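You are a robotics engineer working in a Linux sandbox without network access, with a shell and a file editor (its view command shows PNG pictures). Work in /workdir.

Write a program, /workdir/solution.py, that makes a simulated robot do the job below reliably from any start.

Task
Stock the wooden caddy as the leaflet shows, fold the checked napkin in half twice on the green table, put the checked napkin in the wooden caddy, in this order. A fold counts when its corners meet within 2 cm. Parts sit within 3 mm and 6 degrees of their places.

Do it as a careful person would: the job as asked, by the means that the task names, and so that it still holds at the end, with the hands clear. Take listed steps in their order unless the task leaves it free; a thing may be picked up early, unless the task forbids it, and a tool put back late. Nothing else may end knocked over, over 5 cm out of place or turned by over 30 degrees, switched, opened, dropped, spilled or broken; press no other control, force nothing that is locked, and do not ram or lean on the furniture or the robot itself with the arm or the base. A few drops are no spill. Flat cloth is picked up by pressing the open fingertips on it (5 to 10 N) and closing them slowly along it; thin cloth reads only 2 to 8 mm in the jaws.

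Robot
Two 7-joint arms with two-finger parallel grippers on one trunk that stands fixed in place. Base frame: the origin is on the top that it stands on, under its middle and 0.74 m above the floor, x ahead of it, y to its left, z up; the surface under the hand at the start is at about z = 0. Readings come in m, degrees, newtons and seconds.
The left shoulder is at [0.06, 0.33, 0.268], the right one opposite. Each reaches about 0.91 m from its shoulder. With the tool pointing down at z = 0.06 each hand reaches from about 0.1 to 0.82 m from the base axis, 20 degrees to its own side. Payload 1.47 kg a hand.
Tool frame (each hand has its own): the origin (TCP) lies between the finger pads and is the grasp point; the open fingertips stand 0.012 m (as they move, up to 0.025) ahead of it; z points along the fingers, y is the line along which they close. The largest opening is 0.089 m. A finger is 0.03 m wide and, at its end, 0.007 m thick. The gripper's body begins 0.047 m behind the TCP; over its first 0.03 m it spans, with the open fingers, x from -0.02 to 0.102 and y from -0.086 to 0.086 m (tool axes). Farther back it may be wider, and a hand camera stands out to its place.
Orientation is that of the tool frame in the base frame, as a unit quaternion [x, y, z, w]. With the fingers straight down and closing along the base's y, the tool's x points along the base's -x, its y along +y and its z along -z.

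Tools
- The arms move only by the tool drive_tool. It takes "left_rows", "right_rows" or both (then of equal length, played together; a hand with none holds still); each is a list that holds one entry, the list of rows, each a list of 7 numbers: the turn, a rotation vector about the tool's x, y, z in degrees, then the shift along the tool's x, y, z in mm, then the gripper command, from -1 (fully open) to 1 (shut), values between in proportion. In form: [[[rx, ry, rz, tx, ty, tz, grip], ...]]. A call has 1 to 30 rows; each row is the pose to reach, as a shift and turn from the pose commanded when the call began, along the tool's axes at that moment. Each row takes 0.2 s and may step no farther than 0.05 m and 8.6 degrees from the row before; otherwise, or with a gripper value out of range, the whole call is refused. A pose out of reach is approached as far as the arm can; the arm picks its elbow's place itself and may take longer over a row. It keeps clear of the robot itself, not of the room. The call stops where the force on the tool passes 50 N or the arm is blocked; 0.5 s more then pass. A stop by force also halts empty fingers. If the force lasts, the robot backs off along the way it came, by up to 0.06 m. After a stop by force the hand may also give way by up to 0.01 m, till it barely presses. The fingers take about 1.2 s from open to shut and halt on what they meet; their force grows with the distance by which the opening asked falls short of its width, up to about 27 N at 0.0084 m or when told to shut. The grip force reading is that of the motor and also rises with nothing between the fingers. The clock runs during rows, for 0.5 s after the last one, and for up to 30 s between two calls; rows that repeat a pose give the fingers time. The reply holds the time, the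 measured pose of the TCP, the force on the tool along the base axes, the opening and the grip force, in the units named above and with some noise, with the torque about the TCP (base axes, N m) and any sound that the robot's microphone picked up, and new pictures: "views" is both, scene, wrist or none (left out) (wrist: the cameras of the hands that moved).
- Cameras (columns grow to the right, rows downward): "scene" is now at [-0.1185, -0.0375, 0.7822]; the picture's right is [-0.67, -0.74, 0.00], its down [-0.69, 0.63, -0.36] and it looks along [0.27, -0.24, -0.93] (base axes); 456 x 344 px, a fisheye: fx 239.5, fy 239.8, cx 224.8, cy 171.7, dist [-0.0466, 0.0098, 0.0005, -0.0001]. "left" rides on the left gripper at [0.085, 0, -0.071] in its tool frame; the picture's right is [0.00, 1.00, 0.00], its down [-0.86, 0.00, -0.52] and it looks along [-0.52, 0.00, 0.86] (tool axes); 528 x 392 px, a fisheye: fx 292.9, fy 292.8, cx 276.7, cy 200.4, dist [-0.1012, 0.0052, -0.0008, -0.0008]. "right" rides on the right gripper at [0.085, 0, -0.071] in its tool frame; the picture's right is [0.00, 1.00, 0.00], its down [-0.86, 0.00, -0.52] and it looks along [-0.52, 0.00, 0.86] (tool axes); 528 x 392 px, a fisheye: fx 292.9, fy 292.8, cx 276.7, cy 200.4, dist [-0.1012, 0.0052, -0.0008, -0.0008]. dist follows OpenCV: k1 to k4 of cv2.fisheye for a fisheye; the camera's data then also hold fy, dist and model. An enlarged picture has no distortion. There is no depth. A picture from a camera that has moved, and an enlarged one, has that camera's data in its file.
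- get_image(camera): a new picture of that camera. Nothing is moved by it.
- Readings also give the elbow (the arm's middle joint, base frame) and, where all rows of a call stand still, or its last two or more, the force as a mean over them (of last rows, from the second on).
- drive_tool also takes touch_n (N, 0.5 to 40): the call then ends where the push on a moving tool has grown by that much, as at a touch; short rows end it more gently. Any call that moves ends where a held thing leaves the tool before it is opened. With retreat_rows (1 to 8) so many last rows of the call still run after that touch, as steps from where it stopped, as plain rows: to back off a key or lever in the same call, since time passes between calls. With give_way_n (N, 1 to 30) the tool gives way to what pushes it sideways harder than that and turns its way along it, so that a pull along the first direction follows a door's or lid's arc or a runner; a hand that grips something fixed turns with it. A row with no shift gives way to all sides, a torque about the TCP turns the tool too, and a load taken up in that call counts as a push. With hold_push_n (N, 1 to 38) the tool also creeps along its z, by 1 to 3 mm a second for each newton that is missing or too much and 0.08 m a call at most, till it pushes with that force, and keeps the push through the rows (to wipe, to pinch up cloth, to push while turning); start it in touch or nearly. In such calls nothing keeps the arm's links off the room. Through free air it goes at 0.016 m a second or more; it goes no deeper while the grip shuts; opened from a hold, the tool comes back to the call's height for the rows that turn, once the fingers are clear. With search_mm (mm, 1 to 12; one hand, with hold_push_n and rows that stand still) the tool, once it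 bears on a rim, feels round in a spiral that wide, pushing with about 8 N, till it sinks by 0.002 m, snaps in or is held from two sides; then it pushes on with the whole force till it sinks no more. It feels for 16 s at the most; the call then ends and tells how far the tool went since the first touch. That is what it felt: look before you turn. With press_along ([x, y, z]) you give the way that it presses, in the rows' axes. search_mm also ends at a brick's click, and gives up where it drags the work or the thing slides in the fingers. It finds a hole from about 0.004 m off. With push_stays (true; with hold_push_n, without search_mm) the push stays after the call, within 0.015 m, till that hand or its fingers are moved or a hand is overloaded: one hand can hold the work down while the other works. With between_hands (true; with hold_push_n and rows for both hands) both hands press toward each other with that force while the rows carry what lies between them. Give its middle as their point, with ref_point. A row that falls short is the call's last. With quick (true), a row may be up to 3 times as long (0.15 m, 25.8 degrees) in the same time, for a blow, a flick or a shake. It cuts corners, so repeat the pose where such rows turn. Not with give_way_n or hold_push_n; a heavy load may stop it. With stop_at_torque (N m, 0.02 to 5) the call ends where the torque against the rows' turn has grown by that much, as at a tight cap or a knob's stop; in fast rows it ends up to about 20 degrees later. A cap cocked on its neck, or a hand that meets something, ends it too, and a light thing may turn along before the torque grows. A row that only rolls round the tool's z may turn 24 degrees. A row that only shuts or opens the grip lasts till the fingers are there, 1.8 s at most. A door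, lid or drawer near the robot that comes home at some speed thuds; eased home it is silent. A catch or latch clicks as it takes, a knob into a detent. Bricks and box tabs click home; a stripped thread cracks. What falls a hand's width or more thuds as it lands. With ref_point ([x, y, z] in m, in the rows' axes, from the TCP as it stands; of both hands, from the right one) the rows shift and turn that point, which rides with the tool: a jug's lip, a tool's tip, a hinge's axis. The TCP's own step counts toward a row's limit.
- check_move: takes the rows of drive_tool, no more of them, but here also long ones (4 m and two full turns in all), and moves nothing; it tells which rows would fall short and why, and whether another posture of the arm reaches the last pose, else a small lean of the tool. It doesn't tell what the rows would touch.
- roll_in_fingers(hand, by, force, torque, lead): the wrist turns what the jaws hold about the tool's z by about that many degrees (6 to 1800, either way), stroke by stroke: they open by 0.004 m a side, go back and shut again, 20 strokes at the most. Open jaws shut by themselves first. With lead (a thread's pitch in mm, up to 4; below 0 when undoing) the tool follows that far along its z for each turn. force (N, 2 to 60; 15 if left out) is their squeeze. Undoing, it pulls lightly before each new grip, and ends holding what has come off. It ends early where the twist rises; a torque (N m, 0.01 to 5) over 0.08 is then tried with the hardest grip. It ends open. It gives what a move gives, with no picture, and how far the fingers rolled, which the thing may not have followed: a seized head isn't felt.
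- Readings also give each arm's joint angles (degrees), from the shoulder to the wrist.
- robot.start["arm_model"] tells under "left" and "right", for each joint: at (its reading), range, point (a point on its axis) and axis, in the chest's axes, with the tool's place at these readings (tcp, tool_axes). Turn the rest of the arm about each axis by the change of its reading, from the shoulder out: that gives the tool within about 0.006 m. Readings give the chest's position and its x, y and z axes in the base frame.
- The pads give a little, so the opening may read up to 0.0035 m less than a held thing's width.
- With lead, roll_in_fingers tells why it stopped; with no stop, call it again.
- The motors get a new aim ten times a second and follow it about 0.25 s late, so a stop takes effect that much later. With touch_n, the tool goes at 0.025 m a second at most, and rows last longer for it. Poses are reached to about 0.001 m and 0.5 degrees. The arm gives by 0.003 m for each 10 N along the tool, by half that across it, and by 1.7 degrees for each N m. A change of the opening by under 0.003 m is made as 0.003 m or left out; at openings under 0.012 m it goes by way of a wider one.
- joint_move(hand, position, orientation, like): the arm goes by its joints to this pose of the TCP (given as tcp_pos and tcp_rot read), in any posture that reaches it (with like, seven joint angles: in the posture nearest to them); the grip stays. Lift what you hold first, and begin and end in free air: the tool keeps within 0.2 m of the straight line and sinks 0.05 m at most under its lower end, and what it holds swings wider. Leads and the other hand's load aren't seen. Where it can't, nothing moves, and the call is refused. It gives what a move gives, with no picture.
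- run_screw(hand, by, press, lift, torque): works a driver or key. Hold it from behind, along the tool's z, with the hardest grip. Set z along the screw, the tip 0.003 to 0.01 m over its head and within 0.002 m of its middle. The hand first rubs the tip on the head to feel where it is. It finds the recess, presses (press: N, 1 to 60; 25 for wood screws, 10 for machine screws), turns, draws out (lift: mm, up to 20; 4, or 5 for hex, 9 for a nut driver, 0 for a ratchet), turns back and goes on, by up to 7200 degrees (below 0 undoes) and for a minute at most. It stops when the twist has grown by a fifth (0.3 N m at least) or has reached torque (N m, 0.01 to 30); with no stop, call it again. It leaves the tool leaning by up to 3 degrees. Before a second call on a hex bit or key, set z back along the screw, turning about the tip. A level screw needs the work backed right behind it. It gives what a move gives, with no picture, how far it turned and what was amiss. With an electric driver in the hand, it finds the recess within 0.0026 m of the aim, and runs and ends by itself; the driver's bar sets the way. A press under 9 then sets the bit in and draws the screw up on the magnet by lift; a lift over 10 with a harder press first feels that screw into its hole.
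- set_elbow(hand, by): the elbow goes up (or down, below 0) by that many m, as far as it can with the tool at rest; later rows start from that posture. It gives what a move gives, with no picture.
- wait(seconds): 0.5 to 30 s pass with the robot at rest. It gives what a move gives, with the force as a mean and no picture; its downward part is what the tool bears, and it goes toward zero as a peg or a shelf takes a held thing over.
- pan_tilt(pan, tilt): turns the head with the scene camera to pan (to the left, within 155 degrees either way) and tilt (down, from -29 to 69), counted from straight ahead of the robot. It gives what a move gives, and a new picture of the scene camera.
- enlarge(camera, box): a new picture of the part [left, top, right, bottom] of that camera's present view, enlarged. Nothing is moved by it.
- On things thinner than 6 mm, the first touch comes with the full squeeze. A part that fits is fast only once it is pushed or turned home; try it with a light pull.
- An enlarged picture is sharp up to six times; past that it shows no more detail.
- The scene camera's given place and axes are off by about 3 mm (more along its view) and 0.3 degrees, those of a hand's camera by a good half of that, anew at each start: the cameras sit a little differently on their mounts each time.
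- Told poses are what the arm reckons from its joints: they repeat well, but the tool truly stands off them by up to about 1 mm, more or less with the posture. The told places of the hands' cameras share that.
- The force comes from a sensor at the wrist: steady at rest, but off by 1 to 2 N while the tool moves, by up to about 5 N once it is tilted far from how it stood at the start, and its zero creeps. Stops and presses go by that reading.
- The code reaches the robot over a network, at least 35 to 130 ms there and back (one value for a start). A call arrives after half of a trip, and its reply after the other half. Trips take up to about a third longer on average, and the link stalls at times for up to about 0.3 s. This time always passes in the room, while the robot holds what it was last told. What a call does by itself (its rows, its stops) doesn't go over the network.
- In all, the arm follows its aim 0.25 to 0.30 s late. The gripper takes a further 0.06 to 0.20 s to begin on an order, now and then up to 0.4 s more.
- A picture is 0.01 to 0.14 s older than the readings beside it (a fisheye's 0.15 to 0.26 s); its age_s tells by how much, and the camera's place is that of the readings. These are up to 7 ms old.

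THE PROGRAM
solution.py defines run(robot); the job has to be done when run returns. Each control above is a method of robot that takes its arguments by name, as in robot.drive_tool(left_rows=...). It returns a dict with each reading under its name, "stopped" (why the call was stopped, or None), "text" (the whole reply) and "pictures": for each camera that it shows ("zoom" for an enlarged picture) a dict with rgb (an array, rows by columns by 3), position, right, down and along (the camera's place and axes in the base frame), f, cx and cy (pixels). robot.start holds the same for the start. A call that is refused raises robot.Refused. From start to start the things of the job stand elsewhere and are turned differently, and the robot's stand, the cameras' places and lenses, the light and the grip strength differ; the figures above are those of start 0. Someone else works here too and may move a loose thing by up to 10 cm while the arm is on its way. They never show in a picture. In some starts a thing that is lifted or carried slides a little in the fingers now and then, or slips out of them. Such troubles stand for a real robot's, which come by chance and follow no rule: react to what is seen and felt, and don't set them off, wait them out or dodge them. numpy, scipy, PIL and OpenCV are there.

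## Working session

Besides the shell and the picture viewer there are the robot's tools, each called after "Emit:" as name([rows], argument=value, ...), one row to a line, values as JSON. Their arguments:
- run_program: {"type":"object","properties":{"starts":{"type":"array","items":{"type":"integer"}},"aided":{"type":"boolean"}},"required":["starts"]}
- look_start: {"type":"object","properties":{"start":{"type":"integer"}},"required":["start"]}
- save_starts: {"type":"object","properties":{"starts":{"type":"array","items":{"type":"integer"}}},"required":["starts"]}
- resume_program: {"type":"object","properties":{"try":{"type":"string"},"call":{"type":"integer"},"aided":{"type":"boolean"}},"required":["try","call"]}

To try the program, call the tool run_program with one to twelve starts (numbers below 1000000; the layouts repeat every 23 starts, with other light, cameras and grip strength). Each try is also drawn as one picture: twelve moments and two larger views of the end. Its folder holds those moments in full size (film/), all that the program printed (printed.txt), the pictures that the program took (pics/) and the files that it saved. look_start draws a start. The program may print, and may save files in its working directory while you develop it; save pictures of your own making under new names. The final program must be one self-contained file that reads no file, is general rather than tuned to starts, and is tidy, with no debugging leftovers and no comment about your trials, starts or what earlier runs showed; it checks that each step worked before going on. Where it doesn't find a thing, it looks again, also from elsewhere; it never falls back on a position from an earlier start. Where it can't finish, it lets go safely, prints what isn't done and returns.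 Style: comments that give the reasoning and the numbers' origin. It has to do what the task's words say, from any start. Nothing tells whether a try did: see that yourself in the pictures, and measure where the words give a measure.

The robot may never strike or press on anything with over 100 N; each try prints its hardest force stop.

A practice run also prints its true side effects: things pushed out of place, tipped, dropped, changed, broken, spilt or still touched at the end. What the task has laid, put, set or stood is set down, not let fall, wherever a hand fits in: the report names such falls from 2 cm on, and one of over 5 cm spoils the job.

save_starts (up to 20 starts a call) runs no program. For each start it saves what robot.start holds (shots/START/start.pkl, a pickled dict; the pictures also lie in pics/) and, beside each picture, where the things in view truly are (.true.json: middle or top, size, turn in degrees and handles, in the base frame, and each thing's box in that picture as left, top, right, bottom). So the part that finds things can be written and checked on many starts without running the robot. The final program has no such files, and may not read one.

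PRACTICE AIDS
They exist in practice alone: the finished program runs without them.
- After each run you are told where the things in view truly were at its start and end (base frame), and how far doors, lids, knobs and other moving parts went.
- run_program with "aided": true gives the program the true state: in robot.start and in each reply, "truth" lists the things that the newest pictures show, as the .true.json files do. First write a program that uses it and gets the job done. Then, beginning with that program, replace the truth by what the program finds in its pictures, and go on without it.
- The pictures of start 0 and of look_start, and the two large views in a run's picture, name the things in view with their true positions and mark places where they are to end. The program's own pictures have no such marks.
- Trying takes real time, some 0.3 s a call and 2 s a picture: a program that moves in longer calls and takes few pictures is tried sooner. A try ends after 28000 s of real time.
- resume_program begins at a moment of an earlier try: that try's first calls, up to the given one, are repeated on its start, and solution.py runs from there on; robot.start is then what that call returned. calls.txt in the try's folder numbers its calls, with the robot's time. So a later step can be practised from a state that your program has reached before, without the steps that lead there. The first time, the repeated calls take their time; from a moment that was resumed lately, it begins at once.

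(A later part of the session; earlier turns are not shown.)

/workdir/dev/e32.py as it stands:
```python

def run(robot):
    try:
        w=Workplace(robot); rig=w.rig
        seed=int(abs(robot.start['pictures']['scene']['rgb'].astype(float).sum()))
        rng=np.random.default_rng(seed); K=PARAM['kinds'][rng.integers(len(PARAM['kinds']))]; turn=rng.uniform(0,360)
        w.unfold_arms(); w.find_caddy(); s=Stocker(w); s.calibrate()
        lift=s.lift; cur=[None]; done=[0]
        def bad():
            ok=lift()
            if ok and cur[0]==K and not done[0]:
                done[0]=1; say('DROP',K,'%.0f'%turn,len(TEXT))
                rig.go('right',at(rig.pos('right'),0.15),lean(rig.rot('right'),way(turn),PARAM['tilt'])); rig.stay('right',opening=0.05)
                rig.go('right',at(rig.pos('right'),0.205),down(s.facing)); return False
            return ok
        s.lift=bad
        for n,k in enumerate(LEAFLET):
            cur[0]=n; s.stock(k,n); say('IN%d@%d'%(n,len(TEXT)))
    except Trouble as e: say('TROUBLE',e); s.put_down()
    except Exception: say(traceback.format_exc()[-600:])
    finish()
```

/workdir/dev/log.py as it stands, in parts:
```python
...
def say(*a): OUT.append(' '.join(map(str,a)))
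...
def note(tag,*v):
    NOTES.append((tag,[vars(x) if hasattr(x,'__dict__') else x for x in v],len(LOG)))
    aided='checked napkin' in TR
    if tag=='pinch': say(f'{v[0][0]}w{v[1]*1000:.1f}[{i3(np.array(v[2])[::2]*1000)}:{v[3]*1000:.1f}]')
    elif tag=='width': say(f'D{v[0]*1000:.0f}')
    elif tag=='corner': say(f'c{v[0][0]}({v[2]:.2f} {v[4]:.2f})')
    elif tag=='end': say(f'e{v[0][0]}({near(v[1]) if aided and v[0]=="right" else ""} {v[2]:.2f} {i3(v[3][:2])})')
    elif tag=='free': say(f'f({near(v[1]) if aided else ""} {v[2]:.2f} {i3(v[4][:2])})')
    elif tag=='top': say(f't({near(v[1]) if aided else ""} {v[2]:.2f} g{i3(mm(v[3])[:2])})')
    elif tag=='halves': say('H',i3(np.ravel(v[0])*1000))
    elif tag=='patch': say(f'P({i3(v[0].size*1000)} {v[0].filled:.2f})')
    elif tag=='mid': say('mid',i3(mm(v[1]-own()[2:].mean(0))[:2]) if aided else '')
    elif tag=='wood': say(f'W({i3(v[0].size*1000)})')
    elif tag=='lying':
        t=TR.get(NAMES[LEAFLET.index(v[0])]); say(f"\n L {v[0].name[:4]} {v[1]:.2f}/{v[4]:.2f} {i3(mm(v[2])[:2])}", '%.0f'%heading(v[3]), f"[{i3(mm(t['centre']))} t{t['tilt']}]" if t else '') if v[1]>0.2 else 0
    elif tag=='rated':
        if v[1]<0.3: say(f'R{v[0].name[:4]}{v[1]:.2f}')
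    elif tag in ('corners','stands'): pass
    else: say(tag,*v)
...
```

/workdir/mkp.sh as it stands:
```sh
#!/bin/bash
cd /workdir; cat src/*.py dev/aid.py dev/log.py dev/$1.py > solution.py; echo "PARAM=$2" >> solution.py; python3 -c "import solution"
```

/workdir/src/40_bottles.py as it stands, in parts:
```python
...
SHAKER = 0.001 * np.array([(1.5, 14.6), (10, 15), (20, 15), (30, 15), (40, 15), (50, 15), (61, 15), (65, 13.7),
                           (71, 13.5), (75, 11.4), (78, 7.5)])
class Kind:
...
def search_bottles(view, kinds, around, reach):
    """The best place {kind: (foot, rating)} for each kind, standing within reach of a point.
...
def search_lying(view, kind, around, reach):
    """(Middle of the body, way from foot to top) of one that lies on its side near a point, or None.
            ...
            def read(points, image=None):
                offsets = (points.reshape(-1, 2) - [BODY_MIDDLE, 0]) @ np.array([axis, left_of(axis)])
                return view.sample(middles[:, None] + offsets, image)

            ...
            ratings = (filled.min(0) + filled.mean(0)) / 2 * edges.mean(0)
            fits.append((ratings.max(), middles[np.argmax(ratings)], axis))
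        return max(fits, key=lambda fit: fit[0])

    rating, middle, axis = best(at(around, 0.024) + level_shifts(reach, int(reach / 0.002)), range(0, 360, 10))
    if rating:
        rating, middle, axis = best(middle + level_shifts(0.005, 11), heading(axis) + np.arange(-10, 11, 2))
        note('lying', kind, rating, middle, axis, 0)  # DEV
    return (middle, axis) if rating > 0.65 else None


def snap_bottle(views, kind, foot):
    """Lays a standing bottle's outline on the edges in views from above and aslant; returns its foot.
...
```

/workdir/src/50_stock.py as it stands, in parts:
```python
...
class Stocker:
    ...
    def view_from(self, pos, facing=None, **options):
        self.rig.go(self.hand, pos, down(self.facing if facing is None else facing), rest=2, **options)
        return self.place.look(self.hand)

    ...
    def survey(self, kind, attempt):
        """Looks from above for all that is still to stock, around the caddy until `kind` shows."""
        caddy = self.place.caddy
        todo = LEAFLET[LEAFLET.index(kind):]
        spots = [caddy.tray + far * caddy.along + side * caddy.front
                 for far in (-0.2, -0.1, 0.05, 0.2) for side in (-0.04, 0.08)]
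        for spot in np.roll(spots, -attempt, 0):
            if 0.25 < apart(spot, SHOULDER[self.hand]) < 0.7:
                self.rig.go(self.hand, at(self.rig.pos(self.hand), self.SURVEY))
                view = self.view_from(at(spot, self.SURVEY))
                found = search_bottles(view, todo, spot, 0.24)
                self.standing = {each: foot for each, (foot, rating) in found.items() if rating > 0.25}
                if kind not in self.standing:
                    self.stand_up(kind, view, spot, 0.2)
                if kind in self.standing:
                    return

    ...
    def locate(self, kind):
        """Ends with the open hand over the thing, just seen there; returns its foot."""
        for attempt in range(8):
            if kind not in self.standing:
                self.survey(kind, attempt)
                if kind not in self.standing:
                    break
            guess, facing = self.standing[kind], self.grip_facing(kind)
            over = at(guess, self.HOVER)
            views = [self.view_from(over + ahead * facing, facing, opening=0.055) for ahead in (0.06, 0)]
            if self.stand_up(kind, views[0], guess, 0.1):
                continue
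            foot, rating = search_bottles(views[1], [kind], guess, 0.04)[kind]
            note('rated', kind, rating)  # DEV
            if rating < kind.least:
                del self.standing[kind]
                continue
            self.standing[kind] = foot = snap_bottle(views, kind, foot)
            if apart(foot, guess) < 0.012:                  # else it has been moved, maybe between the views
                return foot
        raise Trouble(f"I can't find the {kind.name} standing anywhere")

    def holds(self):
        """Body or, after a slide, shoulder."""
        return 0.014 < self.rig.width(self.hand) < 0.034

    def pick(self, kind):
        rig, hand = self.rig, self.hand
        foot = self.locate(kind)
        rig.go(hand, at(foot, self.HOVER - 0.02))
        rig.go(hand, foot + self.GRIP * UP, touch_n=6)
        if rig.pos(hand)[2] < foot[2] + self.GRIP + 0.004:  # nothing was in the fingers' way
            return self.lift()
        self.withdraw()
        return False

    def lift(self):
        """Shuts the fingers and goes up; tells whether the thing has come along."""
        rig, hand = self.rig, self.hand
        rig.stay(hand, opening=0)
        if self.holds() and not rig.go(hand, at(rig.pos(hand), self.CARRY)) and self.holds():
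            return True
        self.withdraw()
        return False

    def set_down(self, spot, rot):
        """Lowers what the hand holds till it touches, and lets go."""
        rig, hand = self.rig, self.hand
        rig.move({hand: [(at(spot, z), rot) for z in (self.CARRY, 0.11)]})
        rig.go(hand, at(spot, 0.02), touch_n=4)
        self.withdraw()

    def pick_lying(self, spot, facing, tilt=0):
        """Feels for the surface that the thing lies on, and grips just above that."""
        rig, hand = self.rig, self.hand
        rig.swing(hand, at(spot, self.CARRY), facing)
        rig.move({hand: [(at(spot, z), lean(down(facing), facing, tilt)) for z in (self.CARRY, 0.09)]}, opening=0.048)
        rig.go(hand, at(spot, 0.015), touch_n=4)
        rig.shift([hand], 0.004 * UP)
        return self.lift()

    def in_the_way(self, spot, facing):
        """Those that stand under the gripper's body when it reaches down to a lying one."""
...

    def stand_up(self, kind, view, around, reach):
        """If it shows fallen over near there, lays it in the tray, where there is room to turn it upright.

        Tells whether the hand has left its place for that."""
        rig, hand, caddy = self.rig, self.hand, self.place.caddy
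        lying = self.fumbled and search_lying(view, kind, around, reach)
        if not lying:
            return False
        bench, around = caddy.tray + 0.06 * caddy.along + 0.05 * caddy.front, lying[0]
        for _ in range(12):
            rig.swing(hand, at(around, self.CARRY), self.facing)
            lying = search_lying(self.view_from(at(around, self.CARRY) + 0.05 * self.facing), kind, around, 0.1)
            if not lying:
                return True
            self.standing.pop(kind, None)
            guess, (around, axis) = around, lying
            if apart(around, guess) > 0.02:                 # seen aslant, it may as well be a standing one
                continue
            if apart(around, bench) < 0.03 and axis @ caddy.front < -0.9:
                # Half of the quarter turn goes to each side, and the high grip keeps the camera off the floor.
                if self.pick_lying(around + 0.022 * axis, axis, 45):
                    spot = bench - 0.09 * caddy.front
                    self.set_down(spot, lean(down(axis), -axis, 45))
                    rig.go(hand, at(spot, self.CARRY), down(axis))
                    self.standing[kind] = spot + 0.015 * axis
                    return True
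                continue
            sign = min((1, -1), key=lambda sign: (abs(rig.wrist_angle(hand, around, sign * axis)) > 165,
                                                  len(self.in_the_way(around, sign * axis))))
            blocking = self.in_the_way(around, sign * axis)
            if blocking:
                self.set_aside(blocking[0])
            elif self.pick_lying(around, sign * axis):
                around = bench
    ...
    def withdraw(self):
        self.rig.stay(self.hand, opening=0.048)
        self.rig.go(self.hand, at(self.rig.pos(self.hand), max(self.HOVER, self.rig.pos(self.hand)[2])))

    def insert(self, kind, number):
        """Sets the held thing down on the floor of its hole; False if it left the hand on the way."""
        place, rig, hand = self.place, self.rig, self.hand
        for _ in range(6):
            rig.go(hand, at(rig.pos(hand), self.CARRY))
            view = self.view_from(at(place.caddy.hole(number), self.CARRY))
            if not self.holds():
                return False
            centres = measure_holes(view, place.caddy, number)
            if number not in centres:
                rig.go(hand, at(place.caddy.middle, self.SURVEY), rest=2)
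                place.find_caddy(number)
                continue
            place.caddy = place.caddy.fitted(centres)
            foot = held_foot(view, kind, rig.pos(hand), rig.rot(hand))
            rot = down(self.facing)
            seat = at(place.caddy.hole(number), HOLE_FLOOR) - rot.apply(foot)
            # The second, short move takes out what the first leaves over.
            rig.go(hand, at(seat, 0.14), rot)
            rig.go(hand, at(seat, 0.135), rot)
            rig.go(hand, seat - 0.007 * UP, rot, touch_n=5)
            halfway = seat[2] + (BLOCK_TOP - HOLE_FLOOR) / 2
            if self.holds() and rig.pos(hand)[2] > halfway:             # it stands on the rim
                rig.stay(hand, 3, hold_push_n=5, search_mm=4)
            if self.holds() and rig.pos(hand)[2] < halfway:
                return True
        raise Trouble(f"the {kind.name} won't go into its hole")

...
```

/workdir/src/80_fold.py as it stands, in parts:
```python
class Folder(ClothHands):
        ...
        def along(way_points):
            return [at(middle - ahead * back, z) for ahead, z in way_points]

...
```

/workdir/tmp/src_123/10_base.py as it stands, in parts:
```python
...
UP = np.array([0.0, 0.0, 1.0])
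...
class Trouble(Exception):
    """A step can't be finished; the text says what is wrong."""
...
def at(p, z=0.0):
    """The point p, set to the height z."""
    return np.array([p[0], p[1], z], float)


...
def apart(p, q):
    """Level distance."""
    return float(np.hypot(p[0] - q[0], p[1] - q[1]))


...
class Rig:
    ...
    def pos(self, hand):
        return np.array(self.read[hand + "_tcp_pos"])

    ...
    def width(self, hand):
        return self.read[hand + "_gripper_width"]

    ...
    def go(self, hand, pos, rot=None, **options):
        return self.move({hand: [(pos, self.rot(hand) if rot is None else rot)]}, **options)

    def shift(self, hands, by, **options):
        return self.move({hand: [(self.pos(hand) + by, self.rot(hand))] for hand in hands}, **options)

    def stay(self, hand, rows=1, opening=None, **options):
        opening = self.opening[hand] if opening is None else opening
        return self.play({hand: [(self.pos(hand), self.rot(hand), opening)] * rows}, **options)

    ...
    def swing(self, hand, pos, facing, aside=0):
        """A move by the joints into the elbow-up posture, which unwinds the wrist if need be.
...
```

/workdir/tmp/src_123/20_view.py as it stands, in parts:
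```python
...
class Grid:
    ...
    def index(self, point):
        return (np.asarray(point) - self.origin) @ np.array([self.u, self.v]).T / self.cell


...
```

View /workdir/tmp/a.png

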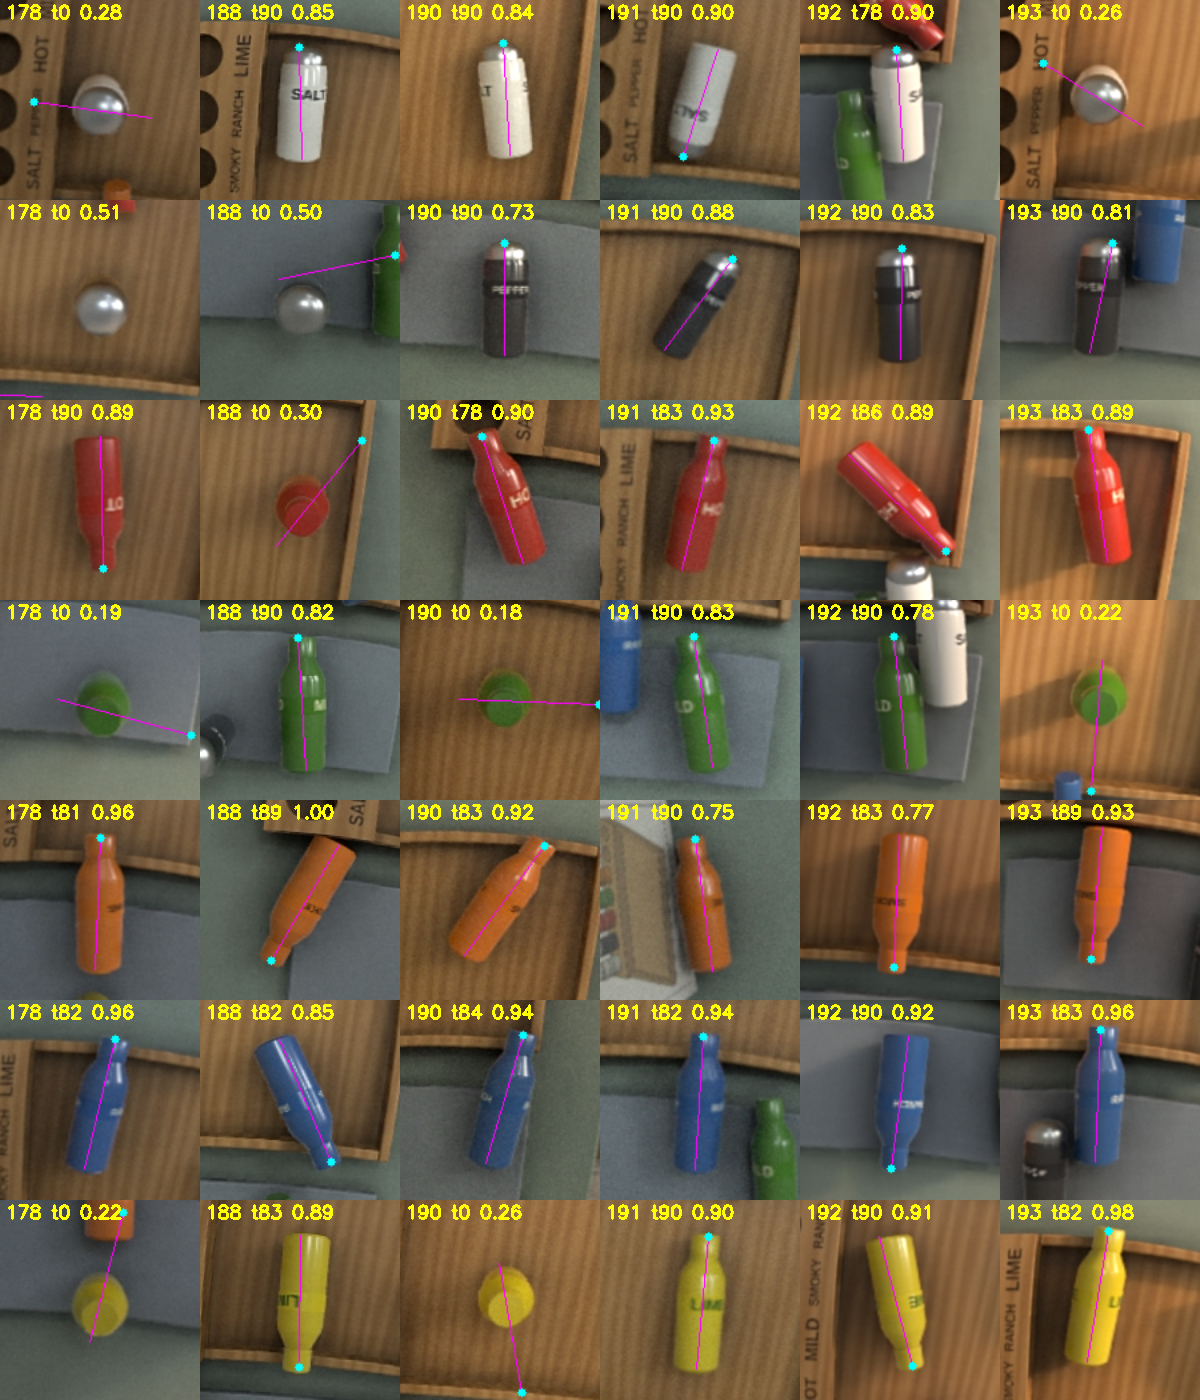

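```bash
cd /workdir && python3 - <<'EOF'
p='src/40_bottles.py'; s=open(p).read()
s=s.replace("    return (middle, axis) if rating > 0.65 else None","    return (middle, axis) if rating > (0.7 if kind.profile is SHAKER else 0.55) else None     # shadows can look like shakers")
s=s.replace("    return (middle, axis) if rating > (0.7 if kind.profile is SHAKER else 0.55) else None     # shadows can look like shakers","    least = 0.7 if kind.profile is SHAKER else 0.55         # shadows can look much like a shaker\n    return (middle, axis) if rating > least else None")
open(p,'w').write(s)
p='src/50_stock.py'; s=open(p).read()
s=s.replace('''                if kind not in self.standing:
                    self.stand_up(kind, view, spot, 0.2)
''','''                lying = self.fumbled and kind not in self.standing and search_lying(view, kind, spot, 0.2)
                if lying:
                    self.stand_up(kind, lying[0])
''')
a=s.index('            if self.stand_up(kind, views[0], guess, 0.1):'); b=s.index('    def set_down(')
s=s[:a]+'''            foot, rating = search_bottles(views[1], [kind], guess, 0.04)[kind]
            note('rated', kind, rating)  # DEV
            if rating < kind.least:
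                del self.standing[kind]
            else:
                self.standing[kind] = foot = snap_bottle(views, kind, foot)
                if apart(foot, guess) < 0.012:              # else it has been moved, maybe between the views
                    return foot
            if attempt:
                self.stand_up(kind, guess)
        raise Trouble(f"I can't find the {kind.name} standing anywhere")

    def holds(self):
        """Body or, after a slide, shoulder."""
        return 0.014 < self.rig.width(self.hand) < 0.034

    def pick(self, kind):
        rig, hand = self.rig, self.hand
        foot = self.locate(kind)
        rig.go(hand, at(foot, self.HOVER - 0.02))
        rig.go(hand, foot + self.GRIP * UP, touch_n=6)
        if rig.pos(hand)[2] < foot[2] + self.GRIP + 0.004:  # nothing was in the fingers' way
            rig.stay(hand, opening=0)
        if self.holds():
            return self.lift()
        self.withdraw()
        self.stand_up(kind, foot)
        return False

    def lift(self):
        """Goes up with the fingers shut; tells whether the thing has come along."""
        if self.holds() and not self.rig.go(self.hand, at(self.rig.pos(self.hand), self.CARRY)) and self.holds():
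            return True
        self.withdraw()
        return False

'''+s[b:]
s=s.replace('''        rig.shift([hand], 0.004 * UP)
        return self.lift()
''','''        rig.shift([hand], 0.004 * UP)
        rig.stay(hand, opening=0)
        return self.lift()
''')
a=s.index('    def stand_up('); b=s.index('            guess, (around, axis) = around, lying')
s=s[:a]+'''    def stand_up(self, kind, around):
        """If it has fallen over near there, lays it in the tray, where there is room to turn it upright."""
        if not self.fumbled:
            return
        rig, hand, caddy = self.rig, self.hand, self.place.caddy
        bench = caddy.tray + 0.06 * caddy.along + 0.05 * caddy.front
        for _ in range(12):
            rig.swing(hand, at(around, self.CARRY), self.facing)
            lying = search_lying(self.view_from(at(around, self.CARRY) + 0.05 * self.facing), kind, around, 0.1)
            if not lying:
                return
            self.standing.pop(kind, None)
'''+s[b:]
s=s.replace('''0.015 * axis
                    return True''','''0.015 * axis
                    return''')
s=s.replace('''        for _ in range(6):
            if self.pick(kind):
                seated''','''        for _ in range(8):
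            if self.pick(kind):
                seated''')
open(p,'w').write(s)
s=open('dev/e32.py').read()
s=s.replace("K=PARAM['kinds'][rng.integers(len(PARAM['kinds']))]; turn=rng.uniform(0,360)","K=set(rng.choice(7,PARAM['n'],replace=False).tolist())")
s=s.replace("cur[0]==K and not done[0]:","cur[0] in K:").replace("done[0]=1; say('DROP',K,'%.0f'%turn,len(TEXT))","K.remove(cur[0]); turn=rng.uniform(0,360); say('DROP',cur[0],len(TEXT))")
open('dev/e32.py','w').write(s)
s=open('dev/log.py').read()
s=s.replace('{v[1]:.2f}/{v[4]:.2f}','{v[1]:.2f}').replace("if v[1]>0.2 else 0","if v[1]>0.4 else 0")
open('dev/log.py','w').write(s)
EOF
./mkp.sh e32 "dict(n=3,tilt=14)"
```

```text
(no output)
```

Emit:
run_program(starts=[188,189,190,191,192,193,194,195], aided=true)

```text
start 188: the program ran to its end; ended at 193 s after 140 calls; force stops 0; side effects: none; picture: runs/138_start188/film.png
truly, at the start (base frame, m): white shaker middle [0.717, -0.297, 0.048], turned 135.0 degrees; black shaker middle [0.674, -0.419, 0.048], turned 135.0 degrees; red sauce bottle middle [0.552, -0.462, 0.055], turned 135.0 degrees; green sauce bottle middle [0.729, -0.364, 0.055], turned 135.0 degrees; orange sauce bottle middle [0.607, -0.407, 0.055], turned 135.0 degrees; ranch bottle middle [0.662, -0.352, 0.055], turned 135.0 degrees; lime juice bottle middle [0.619, -0.474, 0.055], turned 135.0 degrees; checked napkin middle [0.194, 0.027, 0.014], its own corners [[0.247, 0.031, 0.001], [0.231, -0.055, 0.004], [0.12, -0.092, 0.001], [0.168, 0.155, 0.001]], 35% lying open; green table top [0.214, -0.26, 0.0], turned 135.0 degrees; wooden caddy top [0.508, -0.227, 0.006], turned 135.0 degrees; wooden caddy middle [0.486, -0.249, 0.015], turned 135.0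 degrees; bottle board middle [0.654, -0.399, 0.004], turned 135.0 degrees; table caddy leaflet middle [0.186, -0.633, 0.133], turned 132.0 degrees
truly, at the end (base frame, m): white shaker middle [0.696, -0.34, 0.023], turned 160.0 degrees; black shaker middle [0.64, -0.245, 0.046], turned 135.0 degrees; red sauce bottle middle [0.552, -0.462, 0.055], turned 135.0 degrees; green sauce bottle middle [0.586, -0.302, 0.053], turned 135.0 degrees; orange sauce bottle middle [0.53, -0.36, 0.053], turned 145.0 degrees; ranch bottle middle [0.6, -0.365, 0.015], turned -45.0 degrees; lime juice bottle middle [0.619, -0.474, 0.055], turned 135.0 degrees; checked napkin middle [0.194, 0.027, 0.014], its own corners [[0.247, 0.031, 0.001], [0.231, -0.055, 0.004], [0.12, -0.092, 0.001], [0.168, 0.155, 0.001]], 35% lying open; green table top [0.214, -0.26, 0.0], turned 135.0 degrees; wooden caddy top [0.508, -0.227, 0.006], turned 135.0 degrees; bottle board middle [0.654, -0.399, 0.004], turned 135.0 degrees; wooden caddy middle [0.486, -0.249, 0.015], turned 135.0 degrees; soup bowl middle [0.368, 0.679, 0.194], turned -135.0 degrees
DROP 0 23 short@24 Rsalt0.28 Rsalt0.28 
 L salt 0.80 -740,260 -112 [-741,256,23 t90] 
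 L salt 0.76 -738,261 -110 [-741,256,23 t90] short@44 
 L salt 0.81 -730,257 -110 [-733,252,23 t90] Rranc0.14 Rranc0.19 
 L ranc 0.88 -682,180 -138 [-682,166,15 t90] 
 L ranc 0.90 -681,181 -138 [-682,166,15 t90] 
 L ranc 0.90 -681,180 -138 [-682,166,15 t90] 
 L ranc 0.94 -682,180 -136 [-682,166,15 t90] Rmild0.02 
 L mild 0.59 -678,211 142 [-628,201,53 t0] TROUBLE I can't find the mild sauce standing anywhere elb-267@13 real 292

start 189: the program ran to its end; ended at 400 s after 265 calls; force stops 0; side effects: none; picture: runs/138_start189/film.png
truly, at the start (base frame, m): white shaker middle [0.717, -0.297, 0.048], turned 135.0 degrees; black shaker middle [0.674, -0.419, 0.048], turned 135.0 degrees; red sauce bottle middle [0.552, -0.462, 0.055], turned 135.0 degrees; green sauce bottle middle [0.729, -0.364, 0.055], turned 135.0 degrees; orange sauce bottle middle [0.607, -0.407, 0.055], turned 135.0 degrees; ranch bottle middle [0.662, -0.352, 0.055], turned 135.0 degrees; lime juice bottle middle [0.619, -0.474, 0.055], turned 135.0 degrees; checked napkin middle [0.194, 0.027, 0.014], its own corners [[0.247, 0.031, 0.001], [0.231, -0.055, 0.004], [0.12, -0.092, 0.001], [0.168, 0.155, 0.001]], 35% lying open; green table top [0.214, -0.26, 0.0], turned 135.0 degrees; wooden caddy top [0.508, -0.227, 0.006], turned 135.0 degrees; table caddy leaflet middle [0.249, -0.62, 0.133], turned 119.0 degrees; wooden caddy middle [0.486, -0.249, 0.015], turned 135.0 degrees; bottle board middle [0.654, -0.399, 0.004], turned 135.0 degrees
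truly, at the end (base frame, m): white shaker middle [0.479, -0.425, 0.048], turned 134.0 degrees; black shaker middle [0.45, -0.397, 0.048], turned 135.0 degrees; red sauce bottle middle [0.422, -0.369, 0.055], turned 134.0 degrees; green sauce bottle middle [0.394, -0.34, 0.055], turned 136.0 degrees; orange sauce bottle middle [0.365, -0.312, 0.055], turned 134.0 degrees; ranch bottle middle [0.337, -0.284, 0.055], turned -147.0 degrees; lime juice bottle middle [0.31, -0.255, 0.055], turned 35.0 degrees; checked napkin middle [0.194, 0.027, 0.014], its own corners [[0.247, 0.031, 0.001], [0.231, -0.055, 0.004], [0.12, -0.092, 0.001], [0.168, 0.155, 0.001]], 35% lying open; green table top [0.214, -0.26, 0.0], turned 135.0 degrees; wooden caddy top [0.508, -0.227, 0.006], turned 135.0 degrees; wooden caddy middle [0.486, -0.249, 0.015], turned 135.0 degrees; table caddy leaflet middle [0.249, -0.62, 0.133], turned 119.0 degrees; bottle board middle [0.654, -0.399, 0.004], turned 135.0 degrees; soup bowl middle [0.368, 0.679, 0.194], turned -135.0 degrees
IN0@41 IN1@59 IN2@77 short@78 DROP 3 85 short@86 short@89 IN3@106 IN4@124 DROP 5 132 Rranc0.01 Rranc0.24 
 L ranc 0.82 -659,277 118 [-641,284,31 t112] 
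 L ranc 0.99 -479,246 -136 [-477,234,21 t90] 
 L ranc 0.99 -479,248 -136 [-477,234,21 t90] Rranc0.16 IN5@195 DROP 6 203 
 L lime 0.99 -829,84 -42 [-846,86,15 t90] 
 L lime 0.96 -468,246 -138 [-467,233,21 t90] IN6@265 elb-332@257 real 569

start 190: the program ran to its end; ended at 319 s after 215 calls; force stops 0; side effects: none; picture: runs/138_start190/film.png
truly, at the start (base frame, m): white shaker middle [0.717, -0.297, 0.048], turned 135.0 degrees; black shaker middle [0.674, -0.419, 0.048], turned 135.0 degrees; red sauce bottle middle [0.552, -0.462, 0.055], turned 135.0 degrees; green sauce bottle middle [0.729, -0.364, 0.055], turned 135.0 degrees; orange sauce bottle middle [0.607, -0.407, 0.055], turned 135.0 degrees; ranch bottle middle [0.662, -0.352, 0.055], turned 135.0 degrees; lime juice bottle middle [0.619, -0.474, 0.055], turned 135.0 degrees; checked napkin middle [0.194, 0.027, 0.014], its own corners [[0.247, 0.031, 0.001], [0.231, -0.055, 0.004], [0.12, -0.092, 0.001], [0.168, 0.155, 0.001]], 35% lying open; green table top [0.214, -0.26, 0.0], turned 135.0 degrees; wooden caddy top [0.508, -0.227, 0.006], turned 135.0 degrees; table caddy leaflet middle [0.313, -0.635, 0.133], turned 128.0 degrees; wooden caddy middle [0.486, -0.249, 0.015], turned 135.0 degrees; bottle board middle [0.654, -0.399, 0.004], turned 135.0 degrees
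truly, at the end (base frame, m): white shaker middle [0.479, -0.425, 0.048], turned 136.0 degrees; black shaker middle [0.452, -0.398, 0.048], turned 132.0 degrees; red sauce bottle middle [0.423, -0.369, 0.055], turned 133.0 degrees; green sauce bottle middle [0.395, -0.341, 0.055], turned 135.0 degrees; orange sauce bottle middle [0.367, -0.313, 0.055], turned 171.0 degrees; ranch bottle middle [0.338, -0.283, 0.055], turned -34.0 degrees; lime juice bottle middle [0.309, -0.256, 0.055], turned 135.0 degrees; checked napkin middle [0.194, 0.027, 0.014], its own corners [[0.247, 0.031, 0.001], [0.231, -0.055, 0.004], [0.12, -0.092, 0.001], [0.168, 0.155, 0.001]], 35% lying open; green table top [0.214, -0.26, 0.0], turned 135.0 degrees; wooden caddy top [0.508, -0.227, 0.006], turned 135.0 degrees; wooden caddy middle [0.486, -0.249, 0.015], turned 135.0 degrees; table caddy leaflet middle [0.313, -0.635, 0.133], turned 128.0 degrees; bottle board middle [0.654, -0.399, 0.004], turned 135.0 degrees; soup bowl middle [0.368, 0.679, 0.194], turned -135.0 degrees
IN0@33 search IN1@52 DROP 2 60 IN2@81 short@82 IN3@99 DROP 4 107 search IN4@133 DROP 5 141 Rranc0.13 
 L ranc 0.83 -741,281 16 [-750,290,23 t90] 
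 L ranc 0.87 -741,280 16 [-750,290,23 t90] 
 L ranc 0.99 -460,254 -136 [-460,238,21 t90] Rranc0.21 IN5@197 IN6@215 elb-337@207 real 443

start 191: the program ran to its end; ended at 301 s after 188 calls; force stops 0; side effects: none; picture: runs/138_start191/film.png
truly, at the start (base frame, m): white shaker middle [0.717, -0.297, 0.048], turned 135.0 degrees; black shaker middle [0.674, -0.419, 0.048], turned 135.0 degrees; red sauce bottle middle [0.552, -0.462, 0.055], turned 135.0 degrees; green sauce bottle middle [0.729, -0.364, 0.055], turned 135.0 degrees; orange sauce bottle middle [0.607, -0.407, 0.055], turned 135.0 degrees; ranch bottle middle [0.662, -0.352, 0.055], turned 135.0 degrees; lime juice bottle middle [0.619, -0.474, 0.055], turned 135.0 degrees; checked napkin middle [0.194, 0.027, 0.014], its own corners [[0.247, 0.031, 0.001], [0.231, -0.055, 0.004], [0.12, -0.092, 0.001], [0.168, 0.155, 0.001]], 35% lying open; green table top [0.214, -0.26, 0.0], turned 135.0 degrees; wooden caddy top [0.508, -0.227, 0.006], turned 135.0 degrees; table caddy leaflet middle [0.298, -0.668, 0.133], turned 149.0 degrees; wooden caddy middle [0.486, -0.249, 0.015], turned 135.0 degrees; bottle board middle [0.654, -0.399, 0.004], turned 135.0 degrees
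truly, at the end (base frame, m): white shaker middle [0.472, -0.427, 0.048], turned 135.0 degrees; black shaker middle [0.444, -0.398, 0.048], turned 130.0 degrees; red sauce bottle middle [0.415, -0.37, 0.055], turned 107.0 degrees; green sauce bottle middle [0.388, -0.341, 0.055], turned 134.0 degrees; orange sauce bottle middle [0.359, -0.313, 0.055], turned 109.0 degrees; ranch bottle middle [0.332, -0.284, 0.055], turned 131.0 degrees; lime juice bottle middle [0.304, -0.256, 0.055], turned 131.0 degrees; checked napkin middle [0.194, 0.027, 0.014], its own corners [[0.247, 0.031, 0.001], [0.231, -0.055, 0.004], [0.12, -0.092, 0.001], [0.168, 0.155, 0.001]], 35% lying open; green table top [0.214, -0.26, 0.0], turned 135.0 degrees; wooden caddy top [0.502, -0.229, 0.006], turned 135.0 degrees; wooden caddy middle [0.48, -0.25, 0.015], turned 135.0 degrees; bottle board middle [0.654, -0.399, 0.004], turned 135.0 degrees; table caddy leaflet middle [0.298, -0.668, 0.133], turned 149.0 degrees; soup bowl middle [0.368, 0.679, 0.194], turned -135.0 degrees
IN0@33 DROP 1 41 IN1@66 DROP 2 74 search IN2@100 short@101 IN3@118 DROP 4 126 search IN4@152 IN5@170 IN6@188 elb-345@180 real 460

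start 192: the program ran to its end; ended at 412 s after 243 calls; force stops 0; side effects: none; picture: runs/138_start192/film.png
truly, at the start (base frame, m): white shaker middle [0.717, -0.297, 0.048], turned 135.0 degrees; black shaker middle [0.674, -0.419, 0.048], turned 135.0 degrees; red sauce bottle middle [0.552, -0.462, 0.055], turned 135.0 degrees; green sauce bottle middle [0.729, -0.364, 0.055], turned 135.0 degrees; orange sauce bottle middle [0.607, -0.407, 0.055], turned 135.0 degrees; ranch bottle middle [0.662, -0.352, 0.055], turned 135.0 degrees; lime juice bottle middle [0.619, -0.474, 0.055], turned 135.0 degrees; checked napkin middle [0.194, 0.027, 0.014], its own corners [[0.247, 0.031, 0.001], [0.231, -0.055, 0.004], [0.12, -0.092, 0.001], [0.168, 0.155, 0.001]], 35% lying open; green table top [0.214, -0.26, 0.0], turned 135.0 degrees; wooden caddy top [0.508, -0.227, 0.006], turned 135.0 degrees; table caddy leaflet middle [0.309, -0.598, 0.133], turned 115.0 degrees; wooden caddy middle [0.486, -0.249, 0.015], turned 135.0 degrees
truly, at the end (base frame, m): white shaker middle [0.477, -0.424, 0.048], turned 135.0 degrees; black shaker middle [0.449, -0.396, 0.048], turned 135.0 degrees; red sauce bottle middle [0.419, -0.368, 0.055], turned 124.0 degrees; green sauce bottle middle [0.392, -0.34, 0.055], turned 106.0 degrees; orange sauce bottle middle [0.364, -0.311, 0.055], turned 131.0 degrees; ranch bottle middle [0.336, -0.283, 0.055], turned 127.0 degrees; lime juice bottle middle [0.307, -0.254, 0.055], turned -28.0 degrees; checked napkin middle [0.194, 0.027, 0.014], its own corners [[0.247, 0.031, 0.001], [0.231, -0.055, 0.004], [0.12, -0.092, 0.001], [0.168, 0.155, 0.001]], 35% lying open; green table top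 [0.214, -0.26, 0.0], turned 135.0 degrees; wooden caddy top [0.505, -0.226, 0.006], turned 135.0 degrees; wooden caddy middle [0.483, -0.248, 0.015], turned 135.0 degrees; table caddy leaflet middle [0.309, -0.598, 0.133], turned 115.0 degrees; bottle board middle [0.654, -0.399, 0.004], turned 135.0 degrees; soup bowl middle [0.368, 0.679, 0.194], turned -135.0 degrees
IN0@33 IN1@51 DROP 2 59 IN2@80 short@81 DROP 3 88 short@92 short@96 search IN3@114 IN4@132 DROP 5 140 search IN5@166 STOP stopped in row 4 (right hand): the held thing left the tool; the comma Rlime0.07 
 L lime 0.96 -759,144 60 [-754,160,23 t90] 
 L lime 1.00 -761,146 62 [-754,160,23 t90] STOP stopped in row 5 (right hand): the held thing left the tool; the comma 
 L lime 1.00 -775,124 66 [-768,139,23 t90] 
 L lime 1.00 -776,124 68 [-768,139,23 t90] 
 L lime 0.97 -460,246 -136 [-458,233,21 t90] IN6@243 elb-341@235 real 596

start 193: the program ran to its end; ended at 148 s after 111 calls; force stops 0; side effects: none; picture: runs/138_start193/film.png
truly, at the start (base frame, m): white shaker middle [0.717, -0.297, 0.048], turned 135.0 degrees; black shaker middle [0.674, -0.419, 0.048], turned 135.0 degrees; red sauce bottle middle [0.552, -0.462, 0.055], turned 135.0 degrees; green sauce bottle middle [0.729, -0.364, 0.055], turned 135.0 degrees; orange sauce bottle middle [0.607, -0.407, 0.055], turned 135.0 degrees; ranch bottle middle [0.662, -0.352, 0.055], turned 135.0 degrees; lime juice bottle middle [0.619, -0.474, 0.055], turned 135.0 degrees; checked napkin middle [0.194, 0.027, 0.014], its own corners [[0.247, 0.031, 0.001], [0.231, -0.055, 0.004], [0.12, -0.092, 0.001], [0.168, 0.155, 0.001]], 35% lying open; green table top [0.214, -0.26, 0.0], turned 135.0 degrees; wooden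 caddy top [0.508, -0.227, 0.006], turned 135.0 degrees; table caddy leaflet middle [0.329, -0.606, 0.133], turned 120.0 degrees; wooden caddy middle [0.486, -0.249, 0.015], turned 135.0 degrees; bottle board middle [0.654, -0.399, 0.004], turned 135.0 degrees
truly, at the end (base frame, m): white shaker middle [0.479, -0.425, 0.048], turned 135.0 degrees; black shaker middle [0.45, -0.397, 0.048], turned 134.0 degrees; red sauce bottle middle [0.423, -0.368, 0.055], turned 122.0 degrees; green sauce bottle middle [0.791, -0.4, 0.015], turned 50.0 degrees; orange sauce bottle middle [0.607, -0.407, 0.055], turned 135.0 degrees; ranch bottle middle [0.662, -0.352, 0.055], turned 135.0 degrees; lime juice bottle middle [0.619, -0.474, 0.055], turned 135.0 degrees; checked napkin middle [0.194, 0.027, 0.014], its own corners [[0.247, 0.031, 0.001], [0.231, -0.055, 0.004], [0.12, -0.092, 0.001], [0.168, 0.155, 0.001]], 35% lying open; green table top [0.214, -0.26, 0.0], turned 135.0 degrees; wooden caddy top [0.508, -0.227, 0.006], turned 135.0 degrees; bottle board middle [0.654, -0.399, 0.004], turned 135.0 degrees; wooden caddy middle [0.486, -0.249, 0.015], turned 135.0 degrees; soup bowl middle [0.368, 0.679, 0.194], turned -135.0 degrees
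IN0@33 IN1@51 DROP 2 59 IN2@84 short@85 DROP 3 92 short@96 Rmild0.23 short@100 TROUBLE the robot refuses a joint_move: it found no way there; nothing moved elb-269@10 real 236

start 194: the program ran to its end; ended at 216 s after 120 calls; force stops 0; side effects: none; picture: runs/138_start194/film.png
truly, at the start (base frame, m): white shaker middle [0.717, -0.297, 0.048], turned 135.0 degrees; black shaker middle [0.674, -0.419, 0.048], turned 135.0 degrees; red sauce bottle middle [0.552, -0.462, 0.055], turned 135.0 degrees; green sauce bottle middle [0.729, -0.364, 0.055], turned 135.0 degrees; orange sauce bottle middle [0.607, -0.407, 0.055], turned 135.0 degrees; ranch bottle middle [0.662, -0.352, 0.055], turned 135.0 degrees; lime juice bottle middle [0.619, -0.474, 0.055], turned 135.0 degrees; checked napkin middle [0.194, 0.027, 0.014], its own corners [[0.247, 0.031, 0.001], [0.231, -0.056, 0.004], [0.12, -0.092, 0.001], [0.168, 0.155, 0.001]], 35% lying open; green table top [0.214, -0.26, 0.0], turned 135.0 degrees; wooden caddy top [0.508, -0.227, 0.006], turned 135.0 degrees; table caddy leaflet middle [0.296, -0.539, 0.133], turned 148.0 degrees; wooden caddy middle [0.486, -0.249, 0.015], turned 135.0 degrees; bottle board middle [0.654, -0.4, 0.004], turned 135.0 degrees
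truly, at the end (base frame, m): white shaker middle [0.479, -0.425, 0.048], turned 146.0 degrees; black shaker middle [0.487, -0.209, 0.021], turned -129.0 degrees; red sauce bottle middle [0.552, -0.462, 0.055], turned 135.0 degrees; green sauce bottle middle [0.729, -0.364, 0.055], turned 135.0 degrees; orange sauce bottle middle [0.607, -0.407, 0.055], turned 135.0 degrees; ranch bottle middle [0.659, -0.352, 0.055], turned 132.0 degrees; lime juice bottle middle [0.619, -0.474, 0.055], turned 135.0 degrees; checked napkin middle [0.194, 0.027, 0.014], its own corners [[0.247, 0.031, 0.001], [0.231, -0.056, 0.004], [0.12, -0.092, 0.001], [0.168, 0.155, 0.001]], 35% lying open; green table top [0.214, -0.26, 0.0], turned 135.0 degrees; wooden caddy top [0.508, -0.227, 0.006], turned 135.0 degrees; wooden caddy middle [0.486, -0.249, 0.015], turned 135.0 degrees; bottle board middle [0.654, -0.4, 0.004], turned 135.0 degrees; table caddy leaflet middle [0.296, -0.539, 0.133], turned 148.0 degrees; soup bowl middle [0.368, 0.679, 0.194], turned -135.0 degrees
IN0@33 DROP 1 41 Rpepp0.19 
 L pepp 0.63 -742,106 -160 [-754,206,49 t25] Rpepp0.26 
 L pepp 0.61 -741,105 -162 [-754,206,49 t25] Rpepp0.23 search search search search search search TROUBLE the pepper won't go into its hole elb-260@10 real 388

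start 195: the program ran to its end; ended at 176 s after 115 calls; force stops 0; side effects: none; picture: runs/138_start195/film.png
truly, at the start (base frame, m): white shaker middle [0.717, -0.297, 0.048], turned 135.0 degrees; black shaker middle [0.674, -0.419, 0.048], turned 135.0 degrees; red sauce bottle middle [0.552, -0.462, 0.055], turned 135.0 degrees; green sauce bottle middle [0.729, -0.364, 0.055], turned 135.0 degrees; orange sauce bottle middle [0.607, -0.407, 0.055], turned 135.0 degrees; ranch bottle middle [0.662, -0.352, 0.055], turned 135.0 degrees; lime juice bottle middle [0.619, -0.474, 0.055], turned 135.0 degrees; checked napkin middle [0.194, 0.027, 0.014], its own corners [[0.247, 0.031, 0.001], [0.231, -0.055, 0.004], [0.12, -0.092, 0.001], [0.168, 0.155, 0.001]], 35% lying open; green table top [0.214, -0.26, 0.0], turned 135.0 degrees; wooden caddy top [0.508, -0.227, 0.006], turned 135.0 degrees; table caddy leaflet middle [0.293, -0.552, 0.133], turned 147.0 degrees; wooden caddy middle [0.486, -0.249, 0.015], turned 135.0 degrees; bottle board middle [0.654, -0.399, 0.004], turned 135.0 degrees
truly, at the end (base frame, m): white shaker middle [0.479, -0.426, 0.048], turned 134.0 degrees; black shaker middle [0.428, -0.221, 0.046], turned 35.0 degrees; red sauce bottle middle [0.551, -0.462, 0.055], turned 135.0 degrees; green sauce bottle middle [0.729, -0.364, 0.055], turned 135.0 degrees; orange sauce bottle middle [0.607, -0.407, 0.055], turned 135.0 degrees; ranch bottle middle [0.662, -0.352, 0.055], turned 135.0 degrees; lime juice bottle middle [0.619, -0.474, 0.055], turned 135.0 degrees; checked napkin middle [0.194, 0.027, 0.014], its own corners [[0.247, 0.031, 0.001], [0.231, -0.055, 0.004], [0.12, -0.092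, 0.001], [0.168, 0.155, 0.001]], 35% lying open; green table top [0.214, -0.26, 0.0], turned 135.0 degrees; wooden caddy top [0.508, -0.227, 0.006], turned 135.0 degrees; bottle board middle [0.654, -0.399, 0.004], turned 135.0 degrees; wooden caddy middle [0.486, -0.249, 0.015], turned 135.0 degrees; soup bowl middle [0.368, 0.679, 0.194], turned -135.0 degrees
IN0@33 DROP 1 41 Rpepp0.18 
 L pepp 0.76 -831,178 138 [-834,175,15 t90] short@53 
 L pepp 0.74 -826,177 -44 [-834,175,15 t90] 
 L pepp 0.94 -459,253 -136 [-459,244,21 t90] Rpepp0.01 
 L pepp 0.62 -720,116 -58 [-459,146,46 t0] 
 L pepp 0.52 -697,97 160 [-459,146,46 t0] 
 L pepp 0.74 -711,113 126 [-459,146,46 t0] 
 L pepp 0.59 -737,100 58 [-459,146,46 t0] 
 L pepp 0.52 -712,249 142 [-459,146,46 t0] 
 L pepp 0.58 -739,98 40 [-459,146,46 t0] 
 L pepp 0.57 -693,89 -8 [-459,146,46 t0] TROUBLE I can't find the pepper standing anywhere elb-267@10 real 275
```

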